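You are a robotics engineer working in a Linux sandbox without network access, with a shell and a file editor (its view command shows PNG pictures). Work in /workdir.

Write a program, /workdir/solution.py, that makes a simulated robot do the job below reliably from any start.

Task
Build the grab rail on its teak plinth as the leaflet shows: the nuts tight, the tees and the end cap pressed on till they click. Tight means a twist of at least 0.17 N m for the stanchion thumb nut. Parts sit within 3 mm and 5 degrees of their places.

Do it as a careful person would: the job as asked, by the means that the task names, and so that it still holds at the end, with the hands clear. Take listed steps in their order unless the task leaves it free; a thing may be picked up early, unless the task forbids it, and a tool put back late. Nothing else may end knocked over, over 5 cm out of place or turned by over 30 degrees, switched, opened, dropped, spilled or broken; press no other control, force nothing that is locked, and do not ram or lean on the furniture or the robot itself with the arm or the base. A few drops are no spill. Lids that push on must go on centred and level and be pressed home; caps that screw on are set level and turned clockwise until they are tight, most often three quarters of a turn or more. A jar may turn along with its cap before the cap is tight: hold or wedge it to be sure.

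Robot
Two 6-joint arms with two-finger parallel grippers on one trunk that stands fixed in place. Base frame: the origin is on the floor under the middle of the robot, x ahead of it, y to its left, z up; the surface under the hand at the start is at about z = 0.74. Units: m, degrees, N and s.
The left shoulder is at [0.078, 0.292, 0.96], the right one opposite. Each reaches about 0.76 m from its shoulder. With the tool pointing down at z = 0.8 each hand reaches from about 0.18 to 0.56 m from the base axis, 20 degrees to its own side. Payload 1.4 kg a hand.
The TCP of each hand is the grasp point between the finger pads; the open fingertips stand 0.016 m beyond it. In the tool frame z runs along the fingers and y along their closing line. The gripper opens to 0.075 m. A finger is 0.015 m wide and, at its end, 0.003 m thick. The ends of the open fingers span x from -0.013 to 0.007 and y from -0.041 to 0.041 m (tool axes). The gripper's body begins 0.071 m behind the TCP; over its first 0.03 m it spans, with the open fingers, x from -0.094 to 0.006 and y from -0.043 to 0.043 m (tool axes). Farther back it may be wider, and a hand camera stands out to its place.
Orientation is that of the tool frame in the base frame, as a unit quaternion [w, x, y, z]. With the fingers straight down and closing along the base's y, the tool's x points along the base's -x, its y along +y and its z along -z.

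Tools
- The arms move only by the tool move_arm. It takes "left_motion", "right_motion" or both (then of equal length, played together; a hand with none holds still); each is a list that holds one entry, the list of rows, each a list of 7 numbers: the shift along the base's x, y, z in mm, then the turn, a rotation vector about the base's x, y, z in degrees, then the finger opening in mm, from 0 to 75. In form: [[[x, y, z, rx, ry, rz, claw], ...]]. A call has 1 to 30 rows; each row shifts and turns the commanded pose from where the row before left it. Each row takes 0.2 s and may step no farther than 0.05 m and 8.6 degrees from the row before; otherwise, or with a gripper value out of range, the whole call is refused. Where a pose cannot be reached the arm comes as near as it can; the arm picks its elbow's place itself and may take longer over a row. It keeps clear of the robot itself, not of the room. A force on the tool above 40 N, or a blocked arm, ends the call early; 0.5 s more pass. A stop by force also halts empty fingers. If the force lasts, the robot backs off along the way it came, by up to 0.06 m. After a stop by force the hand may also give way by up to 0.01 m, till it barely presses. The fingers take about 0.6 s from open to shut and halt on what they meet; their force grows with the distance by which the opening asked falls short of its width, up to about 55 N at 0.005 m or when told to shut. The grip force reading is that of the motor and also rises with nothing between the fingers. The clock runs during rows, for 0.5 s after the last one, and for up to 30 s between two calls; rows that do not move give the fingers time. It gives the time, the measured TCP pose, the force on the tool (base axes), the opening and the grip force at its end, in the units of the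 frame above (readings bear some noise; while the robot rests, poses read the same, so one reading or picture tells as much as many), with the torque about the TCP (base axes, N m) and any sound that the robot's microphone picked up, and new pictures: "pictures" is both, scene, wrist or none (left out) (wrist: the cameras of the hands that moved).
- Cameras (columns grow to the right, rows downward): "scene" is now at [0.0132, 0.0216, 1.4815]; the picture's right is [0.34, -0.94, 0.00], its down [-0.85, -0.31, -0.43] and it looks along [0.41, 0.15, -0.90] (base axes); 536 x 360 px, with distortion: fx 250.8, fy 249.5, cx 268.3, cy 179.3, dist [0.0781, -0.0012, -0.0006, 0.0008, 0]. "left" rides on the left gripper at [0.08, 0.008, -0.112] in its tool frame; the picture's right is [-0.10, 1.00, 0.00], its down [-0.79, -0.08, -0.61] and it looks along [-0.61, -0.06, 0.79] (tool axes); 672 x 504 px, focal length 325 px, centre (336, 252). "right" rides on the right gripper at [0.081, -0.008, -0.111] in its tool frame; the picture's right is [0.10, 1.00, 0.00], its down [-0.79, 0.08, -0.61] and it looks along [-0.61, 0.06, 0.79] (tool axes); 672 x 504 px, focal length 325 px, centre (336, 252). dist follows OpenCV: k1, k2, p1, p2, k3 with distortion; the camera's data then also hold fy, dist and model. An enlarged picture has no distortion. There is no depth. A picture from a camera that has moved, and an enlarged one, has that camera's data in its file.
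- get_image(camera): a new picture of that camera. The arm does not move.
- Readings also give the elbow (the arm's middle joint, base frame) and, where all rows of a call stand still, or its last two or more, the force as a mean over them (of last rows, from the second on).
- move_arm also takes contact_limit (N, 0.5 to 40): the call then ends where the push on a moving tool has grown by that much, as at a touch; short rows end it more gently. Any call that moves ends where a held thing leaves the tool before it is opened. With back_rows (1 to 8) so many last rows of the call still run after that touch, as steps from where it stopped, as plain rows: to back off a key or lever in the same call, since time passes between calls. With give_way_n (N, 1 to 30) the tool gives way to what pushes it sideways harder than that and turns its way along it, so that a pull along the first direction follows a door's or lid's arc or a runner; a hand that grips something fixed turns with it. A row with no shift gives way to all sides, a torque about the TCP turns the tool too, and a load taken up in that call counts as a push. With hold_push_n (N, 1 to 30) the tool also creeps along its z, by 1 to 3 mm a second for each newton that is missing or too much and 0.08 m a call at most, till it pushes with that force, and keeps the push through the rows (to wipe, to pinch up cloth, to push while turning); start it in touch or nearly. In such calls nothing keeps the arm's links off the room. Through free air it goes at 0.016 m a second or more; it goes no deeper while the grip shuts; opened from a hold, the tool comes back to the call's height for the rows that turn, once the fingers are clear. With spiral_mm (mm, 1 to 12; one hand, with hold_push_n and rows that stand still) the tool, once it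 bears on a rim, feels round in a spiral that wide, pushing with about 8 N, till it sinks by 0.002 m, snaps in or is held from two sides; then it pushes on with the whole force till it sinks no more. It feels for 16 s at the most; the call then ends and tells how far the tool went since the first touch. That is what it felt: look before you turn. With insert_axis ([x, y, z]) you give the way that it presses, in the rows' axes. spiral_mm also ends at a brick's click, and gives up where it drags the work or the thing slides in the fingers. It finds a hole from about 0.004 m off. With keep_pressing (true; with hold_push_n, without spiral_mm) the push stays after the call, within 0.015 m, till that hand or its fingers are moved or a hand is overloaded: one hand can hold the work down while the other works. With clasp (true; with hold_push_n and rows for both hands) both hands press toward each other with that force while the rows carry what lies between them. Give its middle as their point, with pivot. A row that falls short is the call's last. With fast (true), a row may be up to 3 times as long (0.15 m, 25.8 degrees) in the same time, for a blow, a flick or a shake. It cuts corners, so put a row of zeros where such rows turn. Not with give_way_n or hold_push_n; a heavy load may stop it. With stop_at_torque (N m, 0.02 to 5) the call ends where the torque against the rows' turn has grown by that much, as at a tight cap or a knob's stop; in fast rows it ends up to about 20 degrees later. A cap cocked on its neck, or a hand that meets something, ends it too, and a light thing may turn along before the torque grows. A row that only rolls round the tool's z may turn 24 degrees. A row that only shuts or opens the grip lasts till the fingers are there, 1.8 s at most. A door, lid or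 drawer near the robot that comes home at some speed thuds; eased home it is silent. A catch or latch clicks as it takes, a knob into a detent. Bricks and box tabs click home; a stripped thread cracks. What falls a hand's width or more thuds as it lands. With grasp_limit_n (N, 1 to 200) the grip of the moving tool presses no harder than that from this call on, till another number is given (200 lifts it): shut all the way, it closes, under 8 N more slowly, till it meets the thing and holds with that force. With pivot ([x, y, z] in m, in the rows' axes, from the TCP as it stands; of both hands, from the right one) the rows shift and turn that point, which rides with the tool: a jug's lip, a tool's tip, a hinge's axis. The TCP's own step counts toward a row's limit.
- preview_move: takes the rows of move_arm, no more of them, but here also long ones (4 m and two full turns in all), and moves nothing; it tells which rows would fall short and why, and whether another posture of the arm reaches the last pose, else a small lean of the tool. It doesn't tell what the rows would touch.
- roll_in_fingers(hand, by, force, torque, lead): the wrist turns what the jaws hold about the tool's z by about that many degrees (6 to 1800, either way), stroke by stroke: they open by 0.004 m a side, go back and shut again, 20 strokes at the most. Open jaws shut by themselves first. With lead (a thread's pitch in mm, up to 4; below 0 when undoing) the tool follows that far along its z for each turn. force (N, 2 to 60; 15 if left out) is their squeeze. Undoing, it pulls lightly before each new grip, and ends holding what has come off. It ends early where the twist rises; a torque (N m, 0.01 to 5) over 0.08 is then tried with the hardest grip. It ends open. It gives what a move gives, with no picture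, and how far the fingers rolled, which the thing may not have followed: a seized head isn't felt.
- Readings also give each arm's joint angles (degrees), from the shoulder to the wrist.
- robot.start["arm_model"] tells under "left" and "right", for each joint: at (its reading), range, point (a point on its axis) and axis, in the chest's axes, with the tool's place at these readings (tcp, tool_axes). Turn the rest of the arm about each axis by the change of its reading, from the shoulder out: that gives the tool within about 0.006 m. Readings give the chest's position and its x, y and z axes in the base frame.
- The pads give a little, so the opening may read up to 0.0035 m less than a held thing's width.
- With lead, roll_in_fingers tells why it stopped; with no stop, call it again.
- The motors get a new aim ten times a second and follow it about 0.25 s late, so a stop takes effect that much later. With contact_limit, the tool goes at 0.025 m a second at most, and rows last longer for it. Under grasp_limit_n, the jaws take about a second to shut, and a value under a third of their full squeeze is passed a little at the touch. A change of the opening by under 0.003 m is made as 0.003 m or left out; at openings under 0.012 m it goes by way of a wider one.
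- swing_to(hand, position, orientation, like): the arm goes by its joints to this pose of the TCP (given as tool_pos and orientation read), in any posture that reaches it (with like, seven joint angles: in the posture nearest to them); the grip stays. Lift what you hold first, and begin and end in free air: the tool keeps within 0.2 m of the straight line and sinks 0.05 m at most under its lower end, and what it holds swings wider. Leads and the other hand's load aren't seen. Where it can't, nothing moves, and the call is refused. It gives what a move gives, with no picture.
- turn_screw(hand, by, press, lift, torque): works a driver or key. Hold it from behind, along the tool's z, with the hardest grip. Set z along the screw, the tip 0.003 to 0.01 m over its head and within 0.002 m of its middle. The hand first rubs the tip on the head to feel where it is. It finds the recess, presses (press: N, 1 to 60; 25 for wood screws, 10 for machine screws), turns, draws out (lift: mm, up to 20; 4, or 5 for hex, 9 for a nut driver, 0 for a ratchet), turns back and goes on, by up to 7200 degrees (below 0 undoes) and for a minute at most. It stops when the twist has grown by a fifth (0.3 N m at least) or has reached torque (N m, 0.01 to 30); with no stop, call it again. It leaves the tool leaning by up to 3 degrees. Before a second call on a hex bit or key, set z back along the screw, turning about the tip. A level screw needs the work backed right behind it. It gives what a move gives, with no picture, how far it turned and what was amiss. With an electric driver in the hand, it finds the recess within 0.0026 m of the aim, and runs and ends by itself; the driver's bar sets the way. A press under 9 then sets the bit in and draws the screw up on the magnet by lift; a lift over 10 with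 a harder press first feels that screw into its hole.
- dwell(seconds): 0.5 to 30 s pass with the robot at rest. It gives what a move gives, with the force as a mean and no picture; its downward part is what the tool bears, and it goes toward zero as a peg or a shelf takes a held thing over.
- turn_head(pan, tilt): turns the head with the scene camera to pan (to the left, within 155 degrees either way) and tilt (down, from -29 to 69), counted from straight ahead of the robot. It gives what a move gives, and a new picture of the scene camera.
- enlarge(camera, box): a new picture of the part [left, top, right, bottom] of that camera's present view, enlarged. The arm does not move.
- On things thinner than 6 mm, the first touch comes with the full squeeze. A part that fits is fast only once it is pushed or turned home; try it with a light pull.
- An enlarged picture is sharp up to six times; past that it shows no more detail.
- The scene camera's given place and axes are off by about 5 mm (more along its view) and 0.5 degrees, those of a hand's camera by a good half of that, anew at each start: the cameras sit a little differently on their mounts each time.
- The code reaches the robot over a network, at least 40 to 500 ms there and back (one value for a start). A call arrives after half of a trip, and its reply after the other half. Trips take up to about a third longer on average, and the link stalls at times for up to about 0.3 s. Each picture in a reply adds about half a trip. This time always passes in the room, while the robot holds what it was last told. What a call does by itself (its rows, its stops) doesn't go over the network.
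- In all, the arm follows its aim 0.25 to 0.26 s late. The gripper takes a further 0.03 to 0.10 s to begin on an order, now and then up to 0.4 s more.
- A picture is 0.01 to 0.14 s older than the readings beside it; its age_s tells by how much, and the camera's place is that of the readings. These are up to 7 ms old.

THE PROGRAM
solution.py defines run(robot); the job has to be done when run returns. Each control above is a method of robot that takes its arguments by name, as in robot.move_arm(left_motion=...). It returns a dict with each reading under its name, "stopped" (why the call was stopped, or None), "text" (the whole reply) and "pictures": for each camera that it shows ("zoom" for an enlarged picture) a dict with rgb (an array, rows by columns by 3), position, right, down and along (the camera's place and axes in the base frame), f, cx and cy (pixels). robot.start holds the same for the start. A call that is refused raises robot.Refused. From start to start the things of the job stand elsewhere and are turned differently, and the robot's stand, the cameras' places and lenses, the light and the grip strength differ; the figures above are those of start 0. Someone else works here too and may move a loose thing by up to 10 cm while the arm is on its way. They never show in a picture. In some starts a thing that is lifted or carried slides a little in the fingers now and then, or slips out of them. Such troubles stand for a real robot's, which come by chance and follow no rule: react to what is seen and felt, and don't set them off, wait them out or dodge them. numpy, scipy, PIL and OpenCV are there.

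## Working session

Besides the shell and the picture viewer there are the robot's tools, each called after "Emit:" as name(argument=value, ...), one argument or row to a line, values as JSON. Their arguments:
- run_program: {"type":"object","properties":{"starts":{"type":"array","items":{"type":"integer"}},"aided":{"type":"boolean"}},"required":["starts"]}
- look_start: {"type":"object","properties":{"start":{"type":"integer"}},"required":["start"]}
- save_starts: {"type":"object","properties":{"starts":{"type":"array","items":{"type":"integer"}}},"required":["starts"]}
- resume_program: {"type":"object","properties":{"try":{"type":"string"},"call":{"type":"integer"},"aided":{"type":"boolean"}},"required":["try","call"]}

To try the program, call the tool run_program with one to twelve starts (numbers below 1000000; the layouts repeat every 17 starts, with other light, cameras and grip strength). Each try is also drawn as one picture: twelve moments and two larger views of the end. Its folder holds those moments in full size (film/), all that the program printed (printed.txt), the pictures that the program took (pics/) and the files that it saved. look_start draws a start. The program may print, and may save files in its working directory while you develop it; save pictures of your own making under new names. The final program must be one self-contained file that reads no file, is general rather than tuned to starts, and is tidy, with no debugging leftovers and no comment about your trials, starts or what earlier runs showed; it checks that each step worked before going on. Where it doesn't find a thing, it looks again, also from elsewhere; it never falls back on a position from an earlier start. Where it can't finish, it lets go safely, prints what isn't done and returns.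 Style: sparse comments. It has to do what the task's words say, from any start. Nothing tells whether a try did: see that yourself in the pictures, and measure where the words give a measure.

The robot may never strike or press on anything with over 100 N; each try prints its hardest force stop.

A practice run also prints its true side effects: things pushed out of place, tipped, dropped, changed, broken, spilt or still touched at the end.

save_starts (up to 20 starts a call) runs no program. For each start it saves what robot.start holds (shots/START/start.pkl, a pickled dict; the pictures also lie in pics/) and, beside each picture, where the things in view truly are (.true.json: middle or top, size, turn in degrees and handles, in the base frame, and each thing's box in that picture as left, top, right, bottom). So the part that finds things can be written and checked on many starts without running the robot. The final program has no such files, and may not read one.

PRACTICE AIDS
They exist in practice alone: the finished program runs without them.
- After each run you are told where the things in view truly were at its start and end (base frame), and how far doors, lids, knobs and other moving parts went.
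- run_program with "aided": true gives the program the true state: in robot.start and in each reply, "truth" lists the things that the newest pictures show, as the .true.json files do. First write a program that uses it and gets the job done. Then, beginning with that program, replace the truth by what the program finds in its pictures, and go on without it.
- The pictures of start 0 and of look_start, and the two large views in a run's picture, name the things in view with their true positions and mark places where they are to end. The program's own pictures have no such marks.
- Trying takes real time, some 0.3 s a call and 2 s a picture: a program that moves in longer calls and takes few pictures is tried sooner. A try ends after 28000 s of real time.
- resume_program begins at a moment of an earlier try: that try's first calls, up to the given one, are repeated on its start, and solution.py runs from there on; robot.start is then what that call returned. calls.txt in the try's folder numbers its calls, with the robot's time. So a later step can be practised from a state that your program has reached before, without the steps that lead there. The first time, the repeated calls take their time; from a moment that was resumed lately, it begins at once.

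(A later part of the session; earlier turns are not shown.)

```bash
cd /workdir && cat src/h_work.py src/j_job.py
```

```text
# ---------------------------------------------------------------- fetching and placing

class Work(Hands):
    def survey(self):
        """Looks over the table with both arms folded away; if things are missing, again with the hands held otherwise."""
        world = self.world
        for fold, pan in ((0, 0), (-45, 8)):
            for arm in self.arms:
                self.park(arm, fold)
            found = Survey(*scene_tiles(self.robot, pan), world)
            note('survey', [(thing.name, *(thing.middle / MM).round().astype(int).tolist()) for thing in found.things if thing.seat is None], found.corner / MM)
            plinth, mounted = found.things[0], world.mounted()
            if not world.things or norm((plinth.middle - world.plinth.middle)[:2]) > 14 * MM:
                self.sight.calibrator.forget_place(plinth.pose, 6 if world.things else 3, 1)
            else:
                plinth = world.plinth
            world.things = ([plinth] + mounted + [arm.load for arm in self.arms if arm.load]
                            + [thing for thing in found.things[1:] if thing.seat is None])
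            world.corner, world.clutter = found.corner, found.clutter
            if all(len(world.all(name)) == looks[0] for name, looks in LOOKS.items()):
                break

    def attempt(self, step, *what):
        """Does a step; after trouble, frees the hands, looks round and does it anew."""
        for tries in range(5, -1, -1):
            try:
                return step(*what)
            except (Failed, self.robot.Refused) as trouble:
                note('TROUBLE', step.__name__, trouble)
                if not tries:
                    raise
            self.recover()

    def recover(self):
        free = [arm for arm in self.arms if not arm.busy]
        for arm in free:
            if not arm.in_step:
                self.regain_step(arm)
            if not self.holds(arm):
                arm.load = None
                self.set_claw(arm, min(75, max(arm.claw, arm.width + 10)))
            if arm.tool()[2, 3] < TABLE + 0.17:
                self.rise(arm, 35 * MM, EZ if arm.load else -arm.tool()[:3, 2])
        self.survey()
        for arm in free:
            if arm.load:
                self.put_away(arm)

    def spots(self, thing, toward):
        """Free places, on the table or the plinth, at which a thing may be put down: (pose, cost)."""
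        world, reach = self.world, thing.shape.radius
        grid = [(x, y, TABLE) for x in np.arange(0.27, 0.6, 0.025) for y in world.corner[1] - np.arange(0.04, 0.8, 0.025)
                if min(x - world.corner[0], world.corner[1] - y) > reach + 15 * MM]
        points = np.vstack([grid, apply(world.plinth.pose, box((-20, 0, 20), (-20, 0, 20), (PLINTH_TOP,)))])
        free = np.full(len(points), np.inf)
        for shape, T, _ in world.obstacles(self.left, [thing], alone=True):
            for height in (4 * MM, 20 * MM):
                distance = np.min([solid.distance(apply(inv(T), points + height * EZ)) for solid in shape.solids[:1 if shape is PLINTH else None]], 0)
                free = np.minimum(free, np.where((points[:, 2] > TABLE) & (shape is PLINTH), np.inf, distance))
        cost = (np.linalg.norm(points - thing.middle, axis=1) + np.linalg.norm(points - toward, axis=1)) / 0.2 + 0.04 / np.maximum(free - reach, MM)
        chosen = []
        for k in np.argsort(cost):
            if free[k] > reach + 12 * MM and all(norm(points[k] - points[i]) > 45 * MM for i in chosen):
                chosen.append(k)
        return [(points[k], cost[k]) for k in chosen[:16]]

    def put_down_places(self, thing, spots, rests):
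        places = []
        for (point, cost), (rest, _) in itertools.product(spots, rests):
            middle = apply(rest, thing.shape.middle) * (1, 1, 0)
            places += [(shift(*point) @ turn(EZ, a) @ shift(*-middle) @ rest, cost) for a in range(0, 360, 60 if thing.kind.round else 20)]
        return places

    def plan(self, thing, final, toward):
        """The next move toward the one that final(pose) gives, and whether it is that one itself."""
        move = final(thing.pose)
        if move:
            return move, True
        spots = self.spots(thing, toward)

        def relay(start, accept, rests):
            for first in range(0, len(spots), 4):
                move = self.moves(thing, start, self.put_down_places(thing, spots[first:first + 4], rests), self.arms, accept=accept)
                if move:
                    return move

        ready = thing.kind.rests[-1:]
        move = relay(thing.pose, final, ready) or relay(thing.pose, lambda T: relay(T, final, ready), [resting(thing.kind, thing.pose)])
        if not move:
            raise Failed(f'no way to take the {thing.name} to its place')
        return move, False

    def fetch(self, thing, final, toward):
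        """Takes a thing into the hand as final(pose) asks; puts it down and takes it anew where one grasp will not do."""
        for _ in range(4):
            for _ in range(3):
                move, direct = self.plan(thing, final, toward)
                if self.approach(move.arm, thing, move.grasp):
                    break
            self.pick(move.arm, thing, move.grasp)
            if direct:
                return move
            self.put_down(move.arm, move.place)
        raise Failed(f'the {thing.name} could not be taken up as it has to be')

    def put_down(self, arm, place):
        thing = arm.load
        self.travel(arm, arm.solve(shift(z=22 * MM) @ place @ inv(thing.grip)))
        if not (self.holds(arm) and self.sight.held(arm, self.look(arm))):
            raise Missing(f'the {thing.name} is not in the fingers as it should be')
        T = place @ inv(thing.grip)
        self.run_up(arm, shift(z=6 * MM) @ T, -EZ)
        self.advance(arm, shift(z=-2 * MM) @ T, 2)
        self.release(arm)
        thing.pose = pose((*thing.pose[:2, 3], place[2, 3]), place[:3, :3])
        self.withdraw(arm)

    def put_away(self, arm):
        """Lays down what a hand holds, in whatever way it may sit in the fingers."""
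        thing = arm.load
        self.sight.held(arm, self.look(arm))
        obstacles = self.world.obstacles(arm)
        places = self.put_down_places(thing, self.spots(thing, thing.middle), thing.kind.rests)
        tools = np.array([T @ inv(thing.grip) for T, _ in places])
        q = arm.solve(np.stack([shift(z=4 * MM) @ tools, shift(z=25 * MM) @ tools], 1))
        for k in np.argsort([cost for _, cost in places] + 6 * tools[:, 2, 2] + 20 / np.maximum(arm.room(q).min(-1), 1)):
            if arm.room(q[k]).min() > 3 and self.world.clearance(arm, q[k], arm.width + 10, obstacles).min() > 2 * MM:
                self.travel(arm, q[k, 1])
                try:
                    self.play({arm: arm.lead(self.lines({arm: shift(z=-6 * MM) @ tools[k]}, 3)[arm])}, contact_limit=6)
                except Stopped:
                    pass
                self.release(arm)
                self.regain_step(arm)
                self.withdraw(arm)
                return self.survey()
        raise Failed(f'no place to lay the {thing.name} down')

    def withdraw(self, arm, distance=40 * MM):
        self.rise(arm, distance, -arm.tool()[:3, 2])

    def bring(self, name, seats, way, distance, lean, arms=None):
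        """Fetches the handiest loose thing of a sort and holds it some way (mm) off one of the seats; gives the arm and that seat."""
        world = self.world
        loose = [thing for thing in world.all(name) if thing.seat is None]
        if not loose:
            raise Missing(f'no {name} is to be seen')
        side = np.sign(seats[0][1, 3])
        thing = max(loose, key=lambda thing: side * thing.middle[1])

        def final(start):
            places = [(world.plinth.pose @ seat, 0) for seat in seats]
            return self.moves(thing, start, places, arms or self.arms, world.plinth.pose[:3, :3] @ way * distance * MM, lean)

        move = self.fetch(thing, final, (world.plinth.pose @ seats[0])[:3, 3])
        seat = min(seats, key=lambda T: norm(gap(world.plinth.pose @ T, move.place)))
        self.travel(move.arm, move.arm.solve(self.tool_for(move.arm, seat, way * distance)))
        return move.arm, seat

    def enter(self, arm, seat, way, drop, depth, points):
        """Brings the held thing onto what it meets that far (mm) from its seat, and makes sure that it has gone on by depth."""
        self.measure(arm)
        for _ in range(5):
            self.line_up(arm, seat, way, drop + 4, points)
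            self.advance(arm, self.tool_for(arm, seat, way * (drop - depth - 2)), 2.5)
            self.measure(arm, load=False)
            note('ENTRY', arm.load.name, drop, '%.1f' % self.height_over(arm, seat, way), arm.force)
            if self.height_over(arm, seat, way) < drop - 0.7 * depth:
                return
            self.wiggle(arm, self.tool_for(arm, seat, way * (drop - depth)), way, 4.5 * MM)
            self.sight.calibrator.loosen(2, 1)
            self.measure(arm, load=False)
            note('WIGGLE', '%.1f' % self.height_over(arm, seat, way), arm.force)
            if self.height_over(arm, seat, way) < drop - 0.5 * depth:
                return
            self.rise(arm, 14 * MM, way)
            self.measure(arm)
        raise Failed(f'the {arm.load.name} does not go on')

    def press(self, poses, forces):
        """Pushes each hand, where it stands at its pose, with a growing share of its force (N) till something clicks."""
        self.heard, last = '', {arm: arm.aim for arm in poses}
        try:
            for share in np.linspace(0.25, 1, 7):
                self.play({arm: np.linspace(arm.aim, self.strain(arm, T, share * forces[arm]), 5)[[1, 2, 3, 4, 4]] for arm, T in poses.items()})
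                note('press', '%.2f' % share, [(arm.force, gap(T, arm.tool()) / UNITS) for arm, T in poses.items()], self.heard)
                if 'snap' in self.heard or 'click' in self.heard:
                    return True
            return False
        finally:
            self.play({arm: np.linspace(arm.aim, last[arm], 8)[1:] for arm in poses})

    def leave(self, arm, seat, heights=(0,)):
        """Lets go of a thing at its seat, draws back and measures how it sits."""
        thing = arm.load
        self.release(arm)
        thing.seat = seat
        self.sight.calibrator.loosen(2, 1)
        self.withdraw(arm)
        T = self.sight.seated(self.measure(arm), thing, [(0, 0, z) for z in heights])
        note('LEFT', thing.name, T is not None and gap(seat, T) / UNITS)
        if T is None:
            thing.seat = None
            raise Missing(f'the {thing.name} is not at its place')
        return gap(seat, T) / UNITS


# ---------------------------------------------------------------- the steps of the leaflet

STUDS = box((50, -50), (0,), (0,))
NUT_START = 41.0


def turns(seat, axis, angles):
    return [seat @ turn(axis, angle) for angle in angles]


class Stanchions(Work):
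    def at_seat(self, name, seat):
        for thing in self.world.all(name):
            if thing.seat is not None and norm((thing.seat - seat)[:2, 3]) < 10 * MM:
                return thing

    def make_room(self):
        """Slides the plinth away from the robot if the hands could not turn the near nuts."""
        world = self.world
        T = world.plinth.pose
        if apply(T, box((-50,), (-100, 100), (0,)))[:, 0].min() > 0.238:
            return
        rest = world.all('rest')[0]
        farthest = apply(rest.pose, REST.points)[:, 0].min() - PLINTH.high[0] + 40 * MM
        goal = pose((min(0.308, farthest), T[1, 3], TABLE))
        self.drag([goal, shift(-10 * MM) @ goal])
        self.survey()

    def drag(self, goals):
        """Takes the plinth by its far studs and slides it through these poses."""
        world, grips = self.world, {}
        for arm, side in zip(self.arms, SIDES):
            obstacles = world.obstacles(arm, [world.plinth])
            options = []
            for yaw, pitch in itertools.product(range(-30, 46, 15), (-10, 0, 10)):
                grip = shift(50 * MM, side * 100 * MM, 36 * MM) @ turn(EZ, -side * yaw) @ pointing(EY, pitch) @ shift(0, 0, -8 * MM)
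                q = arm.solve(np.array([shift(z=z) @ T @ grip for T in (world.plinth.pose, *goals) for z in (0, 40 * MM)]))
                if arm.room(q).min() > 3:
                    room = world.clearance(arm, q[:2], 30, obstacles, most=15 * MM).min() / MM
                    options.append((room + min(arm.room(q).min(), 12) - abs(pitch) / 4 - abs(yaw) / 10, grip))
            if not options:
                raise Failed('the plinth is out of reach')
            grips[arm] = max(options, key=lambda option: option[0])[1]
            arm.claw = 30
            self.travel(arm, arm.solve(shift(z=40 * MM) @ world.plinth.pose @ grips[arm]))
            self.measure(arm)
            self.run_up(arm, shift(z=22 * MM) @ world.plinth.pose @ grips[arm], -EZ)
            self.advance(arm, world.plinth.pose @ grips[arm])
        for arm in self.arms:
            self.set_claw(arm, 0)
        note('studs', [arm.width for arm in self.arms])
        if min(arm.width for arm in self.arms) < 2:
            raise Missing('the fingers missed a stud')
        for goal in goals:
            lag = np.zeros((2, 3))
            for _ in range(3):
                paths = self.lines({arm: shift(*more) @ goal @ grips[arm] for arm, more in zip(self.arms, lag)}, 4)
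                self.play({arm: arm.lead(path) for arm, path in paths.items()})
                studs = np.array([arm.tool()[:3, 3] - (goal @ grips[arm])[:3, 3] for arm in self.arms]) * (1, 1, 0)
                note('drag', studs.ravel() / MM, [arm.force for arm in self.arms])
                if np.abs(studs[:, 0]).max() < 2.5 * MM:
                    break
                lag = np.clip(lag - studs * (1, 0, 0), -20 * MM, 20 * MM)
        self.play({arm: arm.q[None] for arm in self.arms})
        world.plinth.pose = goals[-1]
        self.sight.calibrator.forget_place(goals[-1], 8, 3)
        for arm in self.arms:
            self.set_claw(arm, 30)
            self.rise(arm, 45 * MM)
            self.measure(arm)

    def lay(self, name, side):
        """Puts a pad or a stanchion over a pair of studs."""
        height = PLINTH_TOP if name == 'pad' else PAD_TOP
        drop = STUD_TOP - height
        arm, seat = self.bring(name, turns(shift(0, side * 100 * MM, height * MM), EZ, (0, 180)), EZ, drop + 20, 21)
        self.enter(arm, seat, EZ, drop, 6, STUDS)
        self.advance(arm, self.tool_for(arm, seat, (0, 0, -2)), 3)
        self.leave(arm, seat)

    def set_nut(self, stud):
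        drop = STUD_TOP - NUT_START
        arm, seat = self.bring('nut', turns(shift(*stud[:2], NUT_START * MM), EZ, range(0, 360, 20)), EZ, drop + 20, 26)
        self.enter(arm, seat, EZ, drop, 5, np.zeros((1, 3)))
        self.leave(arm, seat, (0, 3))

    def set_tee(self, side):
        drop = POST_TOP + 35 - RAIL_HEIGHT
        arm, seat = self.bring('tee', turns(shift(0, side * 100 * MM, RAIL_HEIGHT * MM), EZ, (0, 180)), EZ, drop + 20, 12)
        self.enter(arm, seat, EZ, drop, 6, box((0,), (-20, 20), (-35,)))
        self.advance(arm, self.tool_for(arm, seat, (0, 0, 4)), 2.5)
        if not self.press({arm: self.tool_for(arm, seat, (0, 0, 2))}, {arm: -38 * EZ}):
            raise Failed('a tee does not click')
        self.leave(arm, seat, (0, 6))

    def nut_tool(self, nut, yaw, pitch):
        """The tool pose that pinches a nut on its stud, with the fingertips clear of the plate."""
        T = shift(*nut.seat[:3, 3]) @ shift(z=9 * MM) @ turn(EZ, yaw) @ pointing(EY, pitch) @ shift(MM, 0, -10 * MM)
        T[2, 3] += nut.seat[2, 3] + (6 - pitch / 10) * MM - apply(T, FINGERTIPS)[:, 2].min()
        return self.world.plinth.pose @ T

    def stroke_window(self, nut):
        """The arm, its pitch and the first and last heading of the longest handy stroke."""
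        yaws, options = np.arange(-180, 181, 3), []
        seat, nut.seat = nut.seat, shift(*nut.seat[:2, 3], PLATE_TOP * MM)
        for arm, pitch in itertools.product(self.arms, (-10, 0, 10, 20, 30)):
            q = arm.solve(np.array([self.nut_tool(nut, yaw, pitch) for yaw in yaws]))
            good = arm.room(q) > 3.5
            if good.any():
                obstacles = self.world.obstacles(arm, [nut], alone=True)
                good[good] = self.world.clearance(arm, q[good], 31, obstacles, most=8 * MM) > 2 * MM
            for first, last in np.flatnonzero(np.diff(np.r_[0, good, 0])).reshape(-1, 2) - (0, 1):
                while last - first > 46:
                    first, last = (first + 1, last) if abs(q[first, 5]) > abs(q[last, 5]) else (first, last - 1)
                span = yaws[last] - yaws[first]
                stretch = max(0, 30 - arm.room(q[first:last + 1] * (1, 1, 1, 1, 1, 0)).min()) / 100
                options.append((span * (1 - abs(pitch) / 80 - stretch), span, arm, pitch, yaws[last], yaws[first]))
        nut.seat = seat
        options = [option for option in options if option[1] > 24]
        if not options:
            raise Failed('no room to turn a nut')
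        return max(options, key=lambda option: option[0])[2:]

    def screw(self, stud):
        """Runs a nut down its stud, stroke by stroke, till its twist rises."""
        nut = self.at_seat('nut', shift(*stud))
        arm, pitch, first, last = self.stroke_window(nut)
        note('window', arm.name, pitch, first, last)
        self.park(self.other(arm))
        arm.claw = 36
        self.travel(arm, arm.solve(shift(z=25 * MM) @ self.nut_tool(nut, first, pitch)))
        self.measure(arm)
        self.run_up(arm, shift(z=14 * MM) @ self.nut_tool(nut, first, pitch), -EZ)
        self.advance(arm, self.nut_tool(nut, first, pitch))
        trim, stops, turned_by = np.zeros(3), 0, (NUT_START - nut.seat[2, 3] / MM) * 360
        for stroke in itertools.count():
            yaws = np.linspace(first, last, math.ceil((first - last) / (13 if turned_by < 1900 else 7)) + 1)
            path = arm.solve(np.array([shift(*trim) @ self.nut_tool(nut, yaw, pitch) for yaw in yaws]))
            try:
                self.play({arm: np.c_[np.vstack([arm.aim, arm.lead(path[1:])]), [0] * len(yaws)]}, fast=True,
                          grasp_limit_n=40 if turned_by < 2700 else 200, stop_at_torque=0.3)
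                stops = 0
            except Stopped as stop:
                if 'torque' not in str(stop):
                    raise
                stops += 1
            if abs(arm.width - 24) > 4:
                raise Missing('the fingers did not close on the nut')
            yaw = heading((inv(self.world.plinth.pose) @ arm.tool())[:3, 1]) - 90
            turned_by += wrap(first - yaw - 90) + 90
            nut.seat = shift(*stud[:2], max(PLATE_TOP, NUT_START - turned_by / 360) * MM)
            note('stroke', stroke, '%.0f' % turned_by, 'tq %.2f' % arm.torque[2], 'w %.1f' % arm.width, stops, nut_truth(nut))
            if stops:
                self.set_claw(arm, 32)
                self.regain_step(arm)
                path = np.vstack([path[yaws > first - wrap(first - yaw - 90) - 91], arm.middle()])
            if stops >= (1 if turned_by > 1700 else 3) or turned_by > 3600:
                break
            self.play({arm: np.c_[np.vstack([arm.aim, arm.lead(path[-2::-1])]), [32] * len(path)]}, fast=True)
            trim += 0.4 * gap(arm.tool(), self.nut_tool(nut, first, pitch))[:3]
            if stroke % 6 == 5:
                self.sight.plinth(arm, self.look(arm))
        self.set_claw(arm, 36)
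        self.withdraw(arm)
        T = self.sight.seated(self.measure(arm), nut, [(0, 0, z) for z in (0, 3, 6)])
        note('nut seat', T is not None and T[:3, 3] / MM)
        if not stops or T is None or T[2, 3] > (PLATE_TOP + 3.5) * MM:
            nut.seat = shift(*stud[:2], NUT_START * MM)
            raise Failed('a nut is not tight')
```

```bash
cd /workdir && cat src/k_rail.py dev/harness.py dev/off.py dev/p6.py dev/v.py
```

```text
# The tube's place is given by the y (mm) of its head's shoulder on the plinth.
TUBE_LENGTH, TUBE_HOME = 262, 120
TUBE_AT_TEE, TUBE_THROUGH = 120 + TUBE_LENGTH, -100 + TUBE_LENGTH


def on_rail(y):
    return shift(0, y * MM, RAIL_HEIGHT * MM)


class Job(Stanchions):
    def tube_place(self):
        self.world.settle()
        return (inv(self.world.plinth.pose) @ self.world.all('tube')[0].pose)[1, 3] / MM

    def tube_tool(self, y):
        """The pose of the left tool that holds the tube in line with the tees, at that place."""
        roll = (inv(self.world.plinth.pose) @ self.left.tool() @ self.left.load.grip)[:3, 0]
        return self.tool_for(self.left, on_rail(y) @ turn(EY, math.degrees(math.atan2(-roll[2], roll[0]))))

    def watch_tube(self, slant):
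        """Measures the tube's tip and the left tee with the right hand, looking about so many degrees from above."""
        world, eye, views = self.world, self.right, []
        for swing, pitch, y, distance in itertools.product(range(0, 81, 20), range(-30, 41, 10), (130, 90), (0.19, 0.23, 0.27)):
            R = turn(EZ, swing) @ pointing(EY, pitch)
            sight = R[:3, :3] @ eye.mount[:3, :3] @ (0, -0.35, 0.94)
            cost = abs(math.degrees(math.atan2(sight[0], -sight[2])) - slant) / 10 + 3 * abs(sight[1]) + 15 * distance + (130 - y) / 50
            views.append((cost, (world.plinth.pose @ on_rail(y))[:3, 3], pose(R=world.plinth.pose[:3, :3]) @ R, 0.37, distance))
        eye.claw = 75
        if not self.take_view(eye, views, world.obstacles(eye)):
            raise Failed('no place from which to watch the tube')
        self.measure(self.left, eye=eye)

    def start_tube(self):
        """Puts the tube's tip into the left tee, while the right hand watches."""
        arm, seat = self.bring('tube', turns(on_rail(TUBE_AT_TEE), EY, range(-40, 41, 10)), EY, 25, 35, [self.left])
        self.watch_tube(55)
        for _ in range(4):
            self.run_up(arm, self.tool_for(arm, seat, (0, 10, 0)), -self.world.plinth.pose[:3, 1])
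            self.watch_tube(55)
            self.watch_tube(-5)
            self.line_up(arm, seat, EY, 6, box((0,), (-TUBE_LENGTH, 40 - TUBE_LENGTH), (0,)), self.right)
            if not self.shove(TUBE_AT_TEE - 8):
                self.wiggle(arm, self.tube_tool(TUBE_AT_TEE - 5), EY, 4.5 * MM)
            if self.shove(TUBE_AT_TEE - 12) and self.shove(TUBE_AT_TEE - 20) and self.shove(TUBE_AT_TEE - 28):
                return
            self.glide(arm, self.tube_tool(TUBE_AT_TEE + 20), 5)
        raise Failed('the tube does not go into the left tee')

    def shove(self, y):
        """Pushes the tube on to that place; tells whether it followed."""
        self.advance(self.left, self.tube_tool(y))
        note('shove', '%.0f %.1f' % (y, self.tube_place()), gap(self.tube_tool(y), self.left.tool()) / UNITS, self.left.force, self.right.force)
        return self.tube_place() < y + 4.5

    def hold_grip(self):
        """Holds the leather grip between the tees."""
        arm, seat = self.bring('grip', turns(on_rail(0), EY, range(-40, 41, 10)) + turns(on_rail(0) @ turn(EZ, 180), EY, range(-40, 41, 10)),
                               EZ, 55, 50, [self.right])
        ends = box((0,), (-76, 76), (0,))
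        self.measure(arm)
        self.line_up(arm, seat, EZ, 37, ends, within=1.5 * MM)
        self.advance(arm, self.tool_for(arm, seat, (0, 0, 6)))
        self.measure(arm)
        for attempt in range(4):
            self.run_up(arm, self.tool_for(arm, seat), -EZ, True)
            self.measure(arm)
            error = apply(inv(self.world.plinth.pose) @ arm.load.pose, ends) - apply(seat, ends)
            note('grip', error.ravel() / MM, arm.force)
            if np.abs(error).max() < (1 + attempt / 3) * MM:
                return
        if np.abs(error).max() > 3 * MM:
            raise Failed('the grip does not go between the tees')

    def stroke_end(self, tool, width, start):
        """How far the tube can be pushed from a place by a tool that has that pose in the tube's frame."""
        arm, world, tube = self.left, self.world, self.world.all('tube')
        places = np.r_[np.arange(start, TUBE_HOME, -8), TUBE_HOME]
        q = arm.solve(np.array([world.plinth.pose @ on_rail(y) @ tool for y in places]))
        good = arm.room(q) > 3
        for rows, alone in ((places > TUBE_THROUGH - 10, False), (places <= TUBE_THROUGH - 10, True)):
            if (rows & good).any():
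                good[rows & good] = world.clearance(arm, q[rows & good], width, world.obstacles(arm, tube, alone), most=8 * MM) > 2.5 * MM
        end = places[max(0, np.argmin(np.r_[good, False]) - 1)]
        return 322 if 240 < end < 322 < start - 15 else end

    def retake_tube(self):
        """Pinches the tube, which lies in the tees, where it can be pushed farthest; by its head if that gets it home."""
        arm, world, tube = self.left, self.world, self.world.all('tube')[0]
        place, obstacles, options = self.tube_place(), world.obstacles(arm, [tube]), []
        for (y, width), side, pitch, roll in itertools.product(((9, 29), (12, 29), (-22, 22), (-45, 22), (-70, 22)), SIDES,
                                                               range(-45, 46, 15), range(-30, 31, 15)):
            tool = shift(y=y * MM) @ turn(EY, roll) @ turn(EZ, side * 90) @ pointing(EY, pitch) @ shift(MM, 0, (-3 if y < 10 else -8) * MM)
            options.append(Grasp(tool, width, abs(pitch) / 30 + abs(roll) / 20 + (9 - y) / 5 * (y < 9) + (y > 9)))
        best, farthest = None, place - 15 if place > TUBE_HOME + 15 else math.inf
        for grasp in sorted(options, key=lambda grasp: grasp.cost):
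            T = world.plinth.pose @ on_rail(place) @ grasp.tool
            q = arm.solve(np.array([T, drawn_back(T, 45 * MM)]))
            if arm.room(q).min() > 4 and world.clearance(arm, q, grasp.opening, obstacles, most=8 * MM).min() > 3 * MM:
                end = self.stroke_end(grasp.tool, grasp.width, place)
                if end < farthest - 10 or end == TUBE_HOME:
                    best, farthest = grasp, end
                if end == TUBE_HOME:
                    break
        if not best:
            raise Failed('no way to push the tube on')
        note('retake', best.tool[:3, 3] / MM, best.tool[:3, 2], best.tool[:3, 0], farthest)
        arm.claw = best.opening
        self.travel(arm, arm.solve(drawn_back(world.plinth.pose @ on_rail(place) @ best.tool, 45 * MM)))
        view = self.look(arm)
        self.sight.plinth(arm, view)
        if not self.sight.in_tees(view, tube):
            raise Missing('the tube is not where it was')
        T = tube.pose @ best.tool
        self.run_up(arm, drawn_back(T, 25 * MM), T[:3, 2])
        self.run_up(arm, drawn_back(T, 25 * MM), T[:3, 2], again=True)
        self.advance(arm, T)
        self.set_claw(arm, 0)
        if abs(arm.width + 1 - best.width) > 4:
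            raise Missing('the fingers did not close on the tube')
        arm.load, tube.grip, tube.seat = tube, inv(arm.tool()) @ tube.pose, None
        tube.grip[1, 3] = inv(best.tool)[1, 3]
        arm.lag, arm.weight = np.zeros(6), 0.0
        return farthest

    def leave_tube(self):
        """Lets go of the tube; while most of it is outside, it tips in the left tee."""
        tube, place = self.left.load, self.tube_place()
        self.advance(self.left, self.tube_tool(place))
        self.release(self.left)
        tube.seat = on_rail(100) @ turn(EX, -np.interp(place, (235, 275, 320), (0, 1.5, 4.5))) @ shift(y=(place - 100) * MM)
        self.withdraw(self.left)

    def feed(self, goal):
        """Pushes the tube on in short steps; where it meets a rim, the grip is waggled to lead its tip in."""
        snags, aim = 0, self.tube_place()
        while (place := self.tube_place()) > goal + 3:
            hard = aim < place - 12
            aim = max(aim - 11, place - 20, goal - max(0, place - aim))
            self.shove(aim)
            if hard and self.tube_place() > place - 2:
                snags, aim = snags + 1, place - 4
                if snags > 4:
                    raise Failed('the tube does not go through')
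                self.shove(aim)
                arm = self.right if self.right.load else self.left
                self.wiggle(arm, arm.tool() if self.right.load else self.tube_tool(aim), EY, 5 * MM)

    def push_tube(self):
        """Pushes the tube through the grip and the right tee, till its head is home."""
        left, right, tube = self.left, self.right, self.world.all('tube')[0]
        while True:
            if left.load:
                tool = inv(self.world.plinth.pose @ on_rail(self.tube_place())) @ self.tube_tool(self.tube_place())
                end = self.stroke_end(tool, left.width, self.tube_place())
            else:
                end = self.retake_tube()
            self.feed(max(end, TUBE_THROUGH))
            if right.load and end <= TUBE_THROUGH:
                self.sight.calibrator.loosen(2, 1)
                self.leave(right, on_rail(0))
                self.park(right)
            self.feed(end)
            if end == TUBE_HOME:
                return
            self.leave_tube()

    def set_cap(self):
        """Presses the cap on while the left hand backs the tube's head."""
        left, way = self.left, self.world.plinth.pose[:3, 1]
        seats = turns(on_rail(CAP_HOME) @ turn(EX, 90), EZ, range(0, 360, 10))
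        arm, seat = self.bring('cap', seats, -EY, CAP_DEPTH + 20, 62, [self.right])
        checkpoint(self, 'capover')
        self.enter(arm, seat, -EY, CAP_DEPTH, 6, np.zeros((1, 3)))
        self.advance(arm, self.tool_for(arm, seat, (0, -4, 0)), 2.5)
        if not self.press({arm: self.tool_for(arm, seat, (0, -2, 0)), left: self.tube_tool(TUBE_HOME)}, {arm: 36 * way, left: -38 * way}):
            raise Failed('the cap does not click')
        self.leave(arm, seat)


CAP_HOME, CAP_DEPTH = -121, 21
# dev only: loaded after the sources; truth-based survey, notes, fit pictures, checkpoints
import pickle,os,time,json
from PIL import Image
np.set_printoptions(precision=1,suppress=True,linewidth=200)
NAMES={'teak plinth':'plinth','stanchion pad':'pad','rail stanchion':'stanchion','stanchion thumb nut':'nut','tee fitting':'tee','rail end cap':'cap','leather grip':'grip','grab rail tube':'tube','tube rest':'rest','grab rail leaflet':'leaflet'}
def truth_pose(t):
    n=NAMES[t['name']]; c=np.array(t['centre']); sh=KINDS[n].shape
    if n in('tube','grip'): R=turn(EZ,t['yaw']+180)
    elif n=='tee' and t['tilt']>45: R=turn(EZ,t['yaw']-90)@turn(EY,90)
    else: R=turn(EZ,wrap(t['yaw']+90,180))
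    return pose(c-R[:3,:3]@sh.middle,R[:3,:3])
class Spy:
    def __init__(s,r): s.r=r; s.start=r.start; s.Refused=r.Refused; s.n=0; s.t=0; s.truth=[]; s.texts=[]
    def __getattr__(s,k):
        f=getattr(s.r,k)
        def g(**a):
            r=f(**a); s.n+=1; s.t=r.get('time',s.t); s.truth=r.get('truth',s.truth); s.last=r
            extra=[l for l in r['text'].split('\n') if l and not l.startswith(('time','left','right','chest','head','picture'))]
            if extra and k not in('get_image','enlarge'): note('REPLY',k,' | '.join(extra)[:300])
            return r
        return g
SPY=None; LOG=open('notes.txt','w')
ALL=open('all.txt','w')
def note(*a):
    for f in (ALL,) if a[0].startswith('   ') else (ALL,LOG): print(f'[{SPY.n} {SPY.t:.0f}s]',*a,file=f,flush=True)
_Fit=Fit; os.makedirs('fits',exist_ok=True); _last=[None,None,0]
class Fit(_Fit):
    def __init__(s,view,frame,parts,spread,reaches,blockers=()):
        super().__init__(view,frame,parts,spread,reaches,blockers)
        if _last[0] is not view: _last[0]=view; _last[1]=view.rgb.astype(np.uint8).copy(); _last[2]=SPY.n
        uv=view.project(apply(s.seen,s.points)); e=s.errors(s.x)
        for p,ee,ww in zip(uv,e,s.weight):
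            cv2.circle(_last[1],tuple((p*16).astype(int)),16,(0,255,0) if ww>.3 and abs(ee)<2*s.scale else (255,0,255),-1,cv2.LINE_AA,4)
        Image.fromarray(_last[1]).save(f'fits/{_last[2]:04d}.jpg',quality=88)
        name=[k.name for k in KINDS.values() if k.shape is parts[0][0]]
        note('   fit',*name,'share %.2f n %.0f'%(s.share,s.count),s.x[:3]/MM,s.x[3:]/DEG)
def truth_survey(h):
    r=h.robot.turn_head(pan=5,tilt=58); T={}
    for t in h.robot.start.get('truth',[])+r['truth']: T[t['name'],tuple(np.round(t['centre'],2))]=t
    h.world.things=[Thing(NAMES[t['name']],truth_pose(t)) for t in T.values() if t['name'] in NAMES]
    for t in T.values():
        if t['name'].startswith(('teal','blue')):
            c=np.array(t['centre'])[:2]-(.085*t['name'].startswith('blue'),0); h.world.corner=c-(.07,-.813)
            h.world.clutter=[Shape([Solid(box((c[0]/MM-35,c[0]/MM+205),(c[1]/MM-88,c[1]/MM+88),(740,778)))])]
    if not h.world.all('rest'): h.world.things.append(Thing('rest',h.world.all('grip')[0].pose@shift(-.029,0,-.029)))
    if not h.world.all('leaflet'): h.world.things.append(Thing('leaflet',h.world.all('rest')[0].pose@shift(.2,.04,0)))
    note('things',[t.name for t in h.world.things],h.world.corner*1e3)
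    h.sight.calibrator.forget_place(h.world.plinth.pose,8,1)
def checkpoint(h,name):
    robot,h.robot=h.robot,None
    import copyreg
    ids={id(v):k for k,v in globals().items() if isinstance(v,(Shape,type))}; ids.update({id(v):'KINDS:'+k for k,v in KINDS.items()})
    class P(pickle.Pickler):
        def persistent_id(s,o): return ids.get(id(o))
    P(open(f'ck_{name}.pkl','wb')).dump((SPY.n,h)); h.robot=robot; note('CHECKPOINT',name,SPY.n)
def restore(path,robot):
    class U(pickle.Unpickler):
        def persistent_load(s,k): return KINDS[k[6:]] if k.startswith('KINDS:') else globals()[k]
    n,h=U(open(path,'rb')).load(); h.robot=robot; robot.n=n; return h
def nearest_truth(thing):
    c=[t for t in SPY.truth if NAMES.get(t['name'])==thing.name]
    return min(c,key=lambda t:norm(t['centre']-thing.middle)) if c else None
_measure=Hands.measure
def _m(h,arm,*a,**k):
    v=_measure(h,arm,*a,**k); P=nearest_truth(h.world.plinth)
    if P:
        ep=h.world.plinth.middle-P['centre']; t=arm.load and nearest_truth(arm.load)
        if t: e=arm.load.middle-t['centre']; note('   TRUTH',arm.name,arm.load.name,'rel',(e-ep)/MM,'plinth',ep/MM,'yaw %.0f'%heading(-arm.tool()[:3,0]))
    return v
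Hands.measure=_m
def nut_truth(n):
    t=nearest_truth(n); return t and ('%.1f'%((t['centre'][2]-TABLE)/MM),t['yaw'])
def resurvey(h):
    for a in h.arms: h.park(a)
    r=h.robot.turn_head(pan=5,tilt=58); w=h.world; keep=[t for t in w.things if t.seat is not None or t.name=='plinth']
    new=[Thing(NAMES[t['name']],truth_pose(t)) for t in r['truth'] if t['name'] in NAMES]
    new=[t for t in new if not any(k.name==t.name and norm(k.middle-t.middle)<(.2 if t.name=='plinth' else .015) for k in keep)]
    for n in('rest','leaflet'):
        if not any(t.name==n for t in new): new+=w.all(n)
    w.things=keep+new; note('things',[t.name for t in new])
LAG=open('lag.txt','w')
def lag_log(arm,k): print(arm.name[0],arm.load.name if arm.load else '-',arm.run_ups,*np.round(np.r_[arm.q/DEG,arm.sides,(arm.aim-arm.q)/DEG],3),file=LAG,flush=True)
def boot(robot,pattern):
    global SPY
    SPY=robot=Spy(robot); s=os.getcwd().split('start')[-1]
    return restore('/workdir/runs/'+pattern%s,robot)
def rel_truth(h,thing):
    t=nearest_truth(thing); P=nearest_truth(h.world.plinth)
    return t and P and ((np.array(t['centre'])-P['centre'])/MM,t['yaw'],t.get('tilt'))
_restore=restore
def restore(path,robot):
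    h=_restore(path,robot)
    for a in h.arms: a.__dict__.setdefault('busy',False)
    for t in h.world.all('tee'):
        if t.seat is not None: t.seat[2,3]=RAIL_HEIGHT*MM
    return h

_restore2=restore
def restore(path,robot):
    h=_restore2(path,robot); h.sight.__dict__.setdefault('sights',[EX,EZ]); [a.__dict__.setdefault('weight',0.) for a in h.arms]; return h

def staged(h,steps):
    try:
        for name,f in steps: f(); checkpoint(h,name)
    except BaseException:
        checkpoint(h,'fail'); raise
# offline world from a saved start
exec(open('/workdir/dev/v.py').read())
sys.path.insert(0,'/workdir/dev'); from lay import things as lay_things
_h=open('/workdir/dev/harness.py').read(); exec(_h[_h.index('NAMES='):_h.index('class Spy')])
def note(*a): pass
def lag_log(*a): pass
class Dummy:
    def __init__(s,st): s.start=st
def offline(s):
    st=pickle.load(open(f'/workdir/shots/{s}/start.pkl','rb')); h=Hands(Dummy(st))
    T={}
    for k in (s,s+17):
        for t in lay_things(k): T[t['name'],tuple(np.round(t['centre'],2))]=t
    h.world.things=[Thing(NAMES[t['name']],truth_pose(t)) for t in T.values() if t['name'] in NAMES]
    for t in T.values():
        if t['name'].startswith(('teal','blue')):
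            c=np.array(t['centre'])[:2]-(.085*t['name'].startswith('blue'),0); h.world.corner=c-(.07,-.813)
            h.world.clutter=[Shape([Solid(box((c[0]/MM-35,c[0]/MM+205),(c[1]/MM-88,c[1]/MM+88),(740,778)))])]
    if not h.world.all('rest'): h.world.things.append(Thing('rest',h.world.all('grip')[0].pose@shift(-.029,0,-.029)))
    if not h.world.all('leaflet'): h.world.things.append(Thing('leaflet',h.world.all('rest')[0].pose@shift(.2,.04,0)))
    for a in h.arms: a.q=PARK.copy(); a.aim=PARK.copy(); a.width=75
    return h
def mount(h,names):
    for name,z in (('pad',23),('stanchion',31),('tee',RAIL_HEIGHT)):
        if name in names:
            h.world.things=[t for t in h.world.things if t.name!=name]
            for side in SIDES:
                t=Thing(name,FLAT); t.seat=shift(0,side*.1,z*MM); h.world.things.append(t)
    h.world.settle()
def load(path):
    class U(pickle.Unpickler):
        def persistent_load(s,k): return KINDS[k[6:]] if k.startswith('KINDS:') else globals()[k]
    return U(open('/workdir/runs/'+path,'rb')).load()[1]
def built(s,names=('pad','stanchion','tee')):
    h=offline(s); h.__class__=Job; w=h.world
    if w.plinth.pose[0,3]<.29:
        dx=min(.298,w.all('rest')[0].pose[0,3]-.052-.072+.03)-w.plinth.pose[0,3]; w.plinth.pose=pose((w.plinth.pose[0,3]+dx,w.plinth.pose[1,3],TABLE))
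        for n in('rest','tube','grip'): w.all(n)[0].pose[0,3]+=.02
    w.all('leaflet')[0].pose=pose((w.corner[0]+.47,w.plinth.pose[1,3]+.0,TABLE))
    w.things=[t for t in w.things if t.name!='nut']
    mount(h,names); return h
import glob,traceback
for _f in sorted(glob.glob('/workdir/src/*.py'))+['/workdir/dev/harness.py']: exec(compile(open(_f).read(),_f,'exec'))
def run(robot):
    global SPY
    SPY=robot=Spy(robot); h=Job(robot)
    h.wake(); h.survey()
    for a in h.arms: h.attempt(h.calibrate,a)
    checkpoint(h,'cal')
    h.attempt(h.make_room); checkpoint(h,'room')
    for name in('pad','stanchion'):
        for side in SIDES: h.attempt(h.lay,name,side)
    checkpoint(h,'st')
    for k,stud in enumerate(box((50,-50),(100,-100),(0,))[[0,2,1,3]]):
        h.attempt(h.set_nut,stud); h.attempt(h.screw,stud)
    checkpoint(h,'nuts')
import sys,pickle,json,glob,time
for _f in sorted(glob.glob('/workdir/src/*.py')): exec(compile(open(_f).read(),_f,'exec'))
from PIL import Image
np.set_printoptions(precision=2,suppress=True,linewidth=220)
def draw(fit,s=1,im=None):
    v=fit.view
    if im is None: im=cv2.resize(v.rgb.astype(np.uint8),None,fx=s,fy=s,interpolation=cv2.INTER_CUBIC)
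    uv=v.project(apply(fit.seen,fit.points)); e=fit.errors(fit.x)
    for p,nn,ee,ww in zip(uv,fit.normals,e,fit.weight):
        a=(p+.5)*s-.5; ok=ww>.3 and abs(ee)<2*fit.scale
        cv2.circle(im,tuple((a*16).astype(int)),16,(0,255,0) if ok else (255,0,255),-1,cv2.LINE_AA,4)
    return im
def sheet(ims,cols,out='/workdir/pics/m.png',scale=1):
    h=max(i.shape[0] for i in ims);w=max(i.shape[1] for i in ims);rows=(len(ims)+cols-1)//cols
    W=np.zeros((h*rows,w*cols,3),np.uint8)
    for i,im in enumerate(ims): W[i//cols*h:i//cols*h+im.shape[0],i%cols*w:i%cols*w+im.shape[1]]=im
    if scale!=1: W=cv2.resize(W,None,fx=scale,fy=scale,interpolation=cv2.INTER_AREA)
    Image.fromarray(W).save(out)
def plot(series,w=300,h=220,lines=True,title=''):
    im=np.full((h,w,3),255,np.uint8); S=[(np.arange(len(s)),np.asarray(s)) if not isinstance(s,tuple) else s for s in series]
    X=np.concatenate([s[0] for s in S]);Y=np.concatenate([s[1] for s in S]);x0,x1,y0,y1=X.min(),X.max()+1e-9,Y.min(),Y.max()+1e-9
    f=lambda x,y:(int(35+(x-x0)/(x1-x0)*(w-42)),int(h-15-(y-y0)/(y1-y0)*(h-25)))
    for y in np.linspace(y0,y1,5): cv2.line(im,f(x0,y),f(x1,y),(225,)*3);cv2.putText(im,'%.2f'%y,(0,f(x0,y)[1]+3),0,.33,(0,0,0))
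    for x in np.linspace(x0,x1,4): cv2.putText(im,'%.2f'%x,(min(f(x,y0)[0]-10,w-32),h-3),0,.33,(0,0,0))
    for (xs,ys),c in zip(S,[(0,0,0),(0,0,255),(255,0,0),(0,160,0),(200,0,200),(200,140,0)]):
        P=[f(x,y) for x,y in zip(xs,ys)]
        for p in P: cv2.circle(im,p,2,c,-1)
        if lines: cv2.polylines(im,[np.array(P)],False,c)
    cv2.putText(im,title,(40,12),0,.4,(0,0,0)); return im
```

```bash
cd /workdir && ls runs | tail -5; ls runs/043_start1 runs/043_start1/film runs/043_start1/pics | head -70; tail -30 runs/043_start1/notes.txt
```

```text
039_start1
040_start1
041_start1
042_start1
043_start1
runs/043_start1:
all.txt
calls.txt
ck_fail.pkl
film
film.png
fits
lag.txt
notes.txt
pics
printed.txt
solution.py

runs/043_start1/film:
00_1452s.png
01_1452s.png
02_1452s.png
03_1528s.png
04_1528s.png
05_1528s.png
06_1528s.png
07_1528s.png
08_1528s.png
09_1606s.png
10_1606s.png
11_1606s.png

runs/043_start1/pics:
744_right.json
744_right.png
752_left.json
752_left.png
774_left.json
774_left.png
785_right.json
785_right.png
[703 1502s] shove 190 193.1 [-0.5  3.1  1.3  0.8 -0.  -0.1] [-3.8  3.   0.2] [ 0.   0.3 -0.3]
[704 1503s] shove 184 187.5 [-0.1  3.4  0.9  0.7 -0.  -0.3] [-4.1  3.4  0.8] [ 0.2 -0.8  0.7]
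[707 1507s] retake [ 2.1 11.   7.7] [-0.3  0.  -1. ] [-0. -1. -0.] 120.0
[714 1526s] shove 180 183.3 [-1.3  3.1 -0.2  0.2  0.   0.1] [-4.3  3.2  0.2] [ 0.9 -0.9  0.4]
[715 1528s] shove 169 172.0 [-1.2  2.8 -1.   0.8 -0.  -0.2] [-2.7  1.8  1.2] [ 0.5 -0.2  0.8]
[716 1530s] shove 159 162.8 [-1.2  3.6 -1.   1.  -0.  -0.2] [-3.6  2.1  1.3] [-0.6 -0.4  1.2]
[719 1533s] LEFT grip [ 0.1  0.1 -0.7 -0.5 -0.  -0. ]
[721 1540s] shove 151 157.0 [-1.7  5.4 -0.3  1.  -0.  -0. ] [-2.3  2.9  0.6] [0.2 1.2 1.3]
[722 1543s] shove 140 145.3 [-1.2  4.7 -0.3  1.  -0.  -0.1] [-3.   2.2 -0.1] [0.5 1.4 2.8]
[723 1544s] shove 129 134.4 [-1.1  4.8 -0.3  1.1 -0.  -0.1] [-3.8  3.   0.5] [-0.1  0.8  2.3]
[724 1546s] shove 118 125.7 [-0.3  7.1 -0.2  1.1 -0.  -0.1] [-0.8  3.   1.6] [1.  1.8 2.4]
[725 1548s] shove 113 125.1 [-0.2 12.  -0.6  1.6 -0.  -0.4] [-3.8  6.3  1.9] [0.2 0.2 1.5]
[726 1550s] shove 108 124.9 [-1.1 16.8 -0.2  2.6 -0.  -0.5] [-2.8  8.8  2.9] [-0.3  0.1  1.3]
[727 1552s] shove 121 126.5 [-1.2  5.2 -0.5  1.5 -0.  -0.2] [1.5 1.  4. ] [0.6 1.7 2.5]
[729 1560s] shove 114 125.6 [-1.4 10.9 -0.1  1.7 -0.  -0.2] [-0.1  4.8  1.5] [1.5 0.  1.5]
[730 1562s] shove 109 124.9 [-1.2 15.6 -0.4  2.6 -0.  -0.5] [0.6 5.7 2. ] [0.7 1.  1.6]
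[731 1564s] shove 105 124.4 [-1.5 19.1 -0.3  3.2 -0.  -0.7] [-2.3  8.1  2.7] [-0.2  1.2  1.6]
[732 1566s] shove 121 126.8 [-1.2  5.7 -0.4  1.7 -0.  -0.1] [1.9 0.1 2.5] [-0.2  1.1  1.1]
[734 1574s] shove 114 125.5 [-1.4 11.1 -0.1  1.8 -0.  -0.2] [-1.4  4.6  1.1] [1.  0.1 0.6]
[735 1576s] shove 109 125.0 [-1.4 16.  -0.2  2.4 -0.  -0.4] [-2.1  8.   1.8] [0.6 0.2 1.5]
[736 1578s] shove 105 124.5 [-1.5 19.  -0.1  3.1 -0.  -0.8] [-2.4  8.1  2.4] [0.8 0.4 2.3]
[737 1579s] shove 121 126.9 [-1.1  5.7 -0.7  1.5 -0.   0. ] [1.8 0.3 2.4] [0.5 0.7 2.4]
[739 1588s] shove 114 125.3 [-1.3 10.8 -0.3  1.7 -0.  -0.2] [-0.6  4.9  0.8] [0.6 0.6 0.9]
[740 1590s] shove 109 124.8 [-1.2 15.5 -0.4  2.4 -0.  -0.5] [-4.2  6.7  1.9] [0.8 0.5 1.1]
[741 1592s] shove 105 124.3 [-1.5 19.  -0.2  3.3 -0.  -0.9] [-3.4  7.9  1.1] [-0.4  0.4  1.3]
[742 1593s] shove 121 126.9 [-1.   5.9 -0.6  1.8 -0.  -0.2] [2.4 0.8 3.8] [0.7 0.4 1.6]
[744 1602s] shove 114 125.4 [-1.7 10.9 -0.4  1.6 -0.  -0. ] [-3.2  5.9  0.7] [0.2 0.6 0.9]
[745 1604s] shove 109 124.9 [-1.5 15.7 -0.5  2.4 -0.  -0.5] [-4.3  7.7  0.7] [1.  1.6 0.5]
[746 1606s] shove 105 124.4 [-1.4 19.  -0.5  2.9 -0.  -0.9] [-3.3  7.6  0.5] [1.2 1.5 0.2]
[746 1606s] CHECKPOINT fail 746
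```

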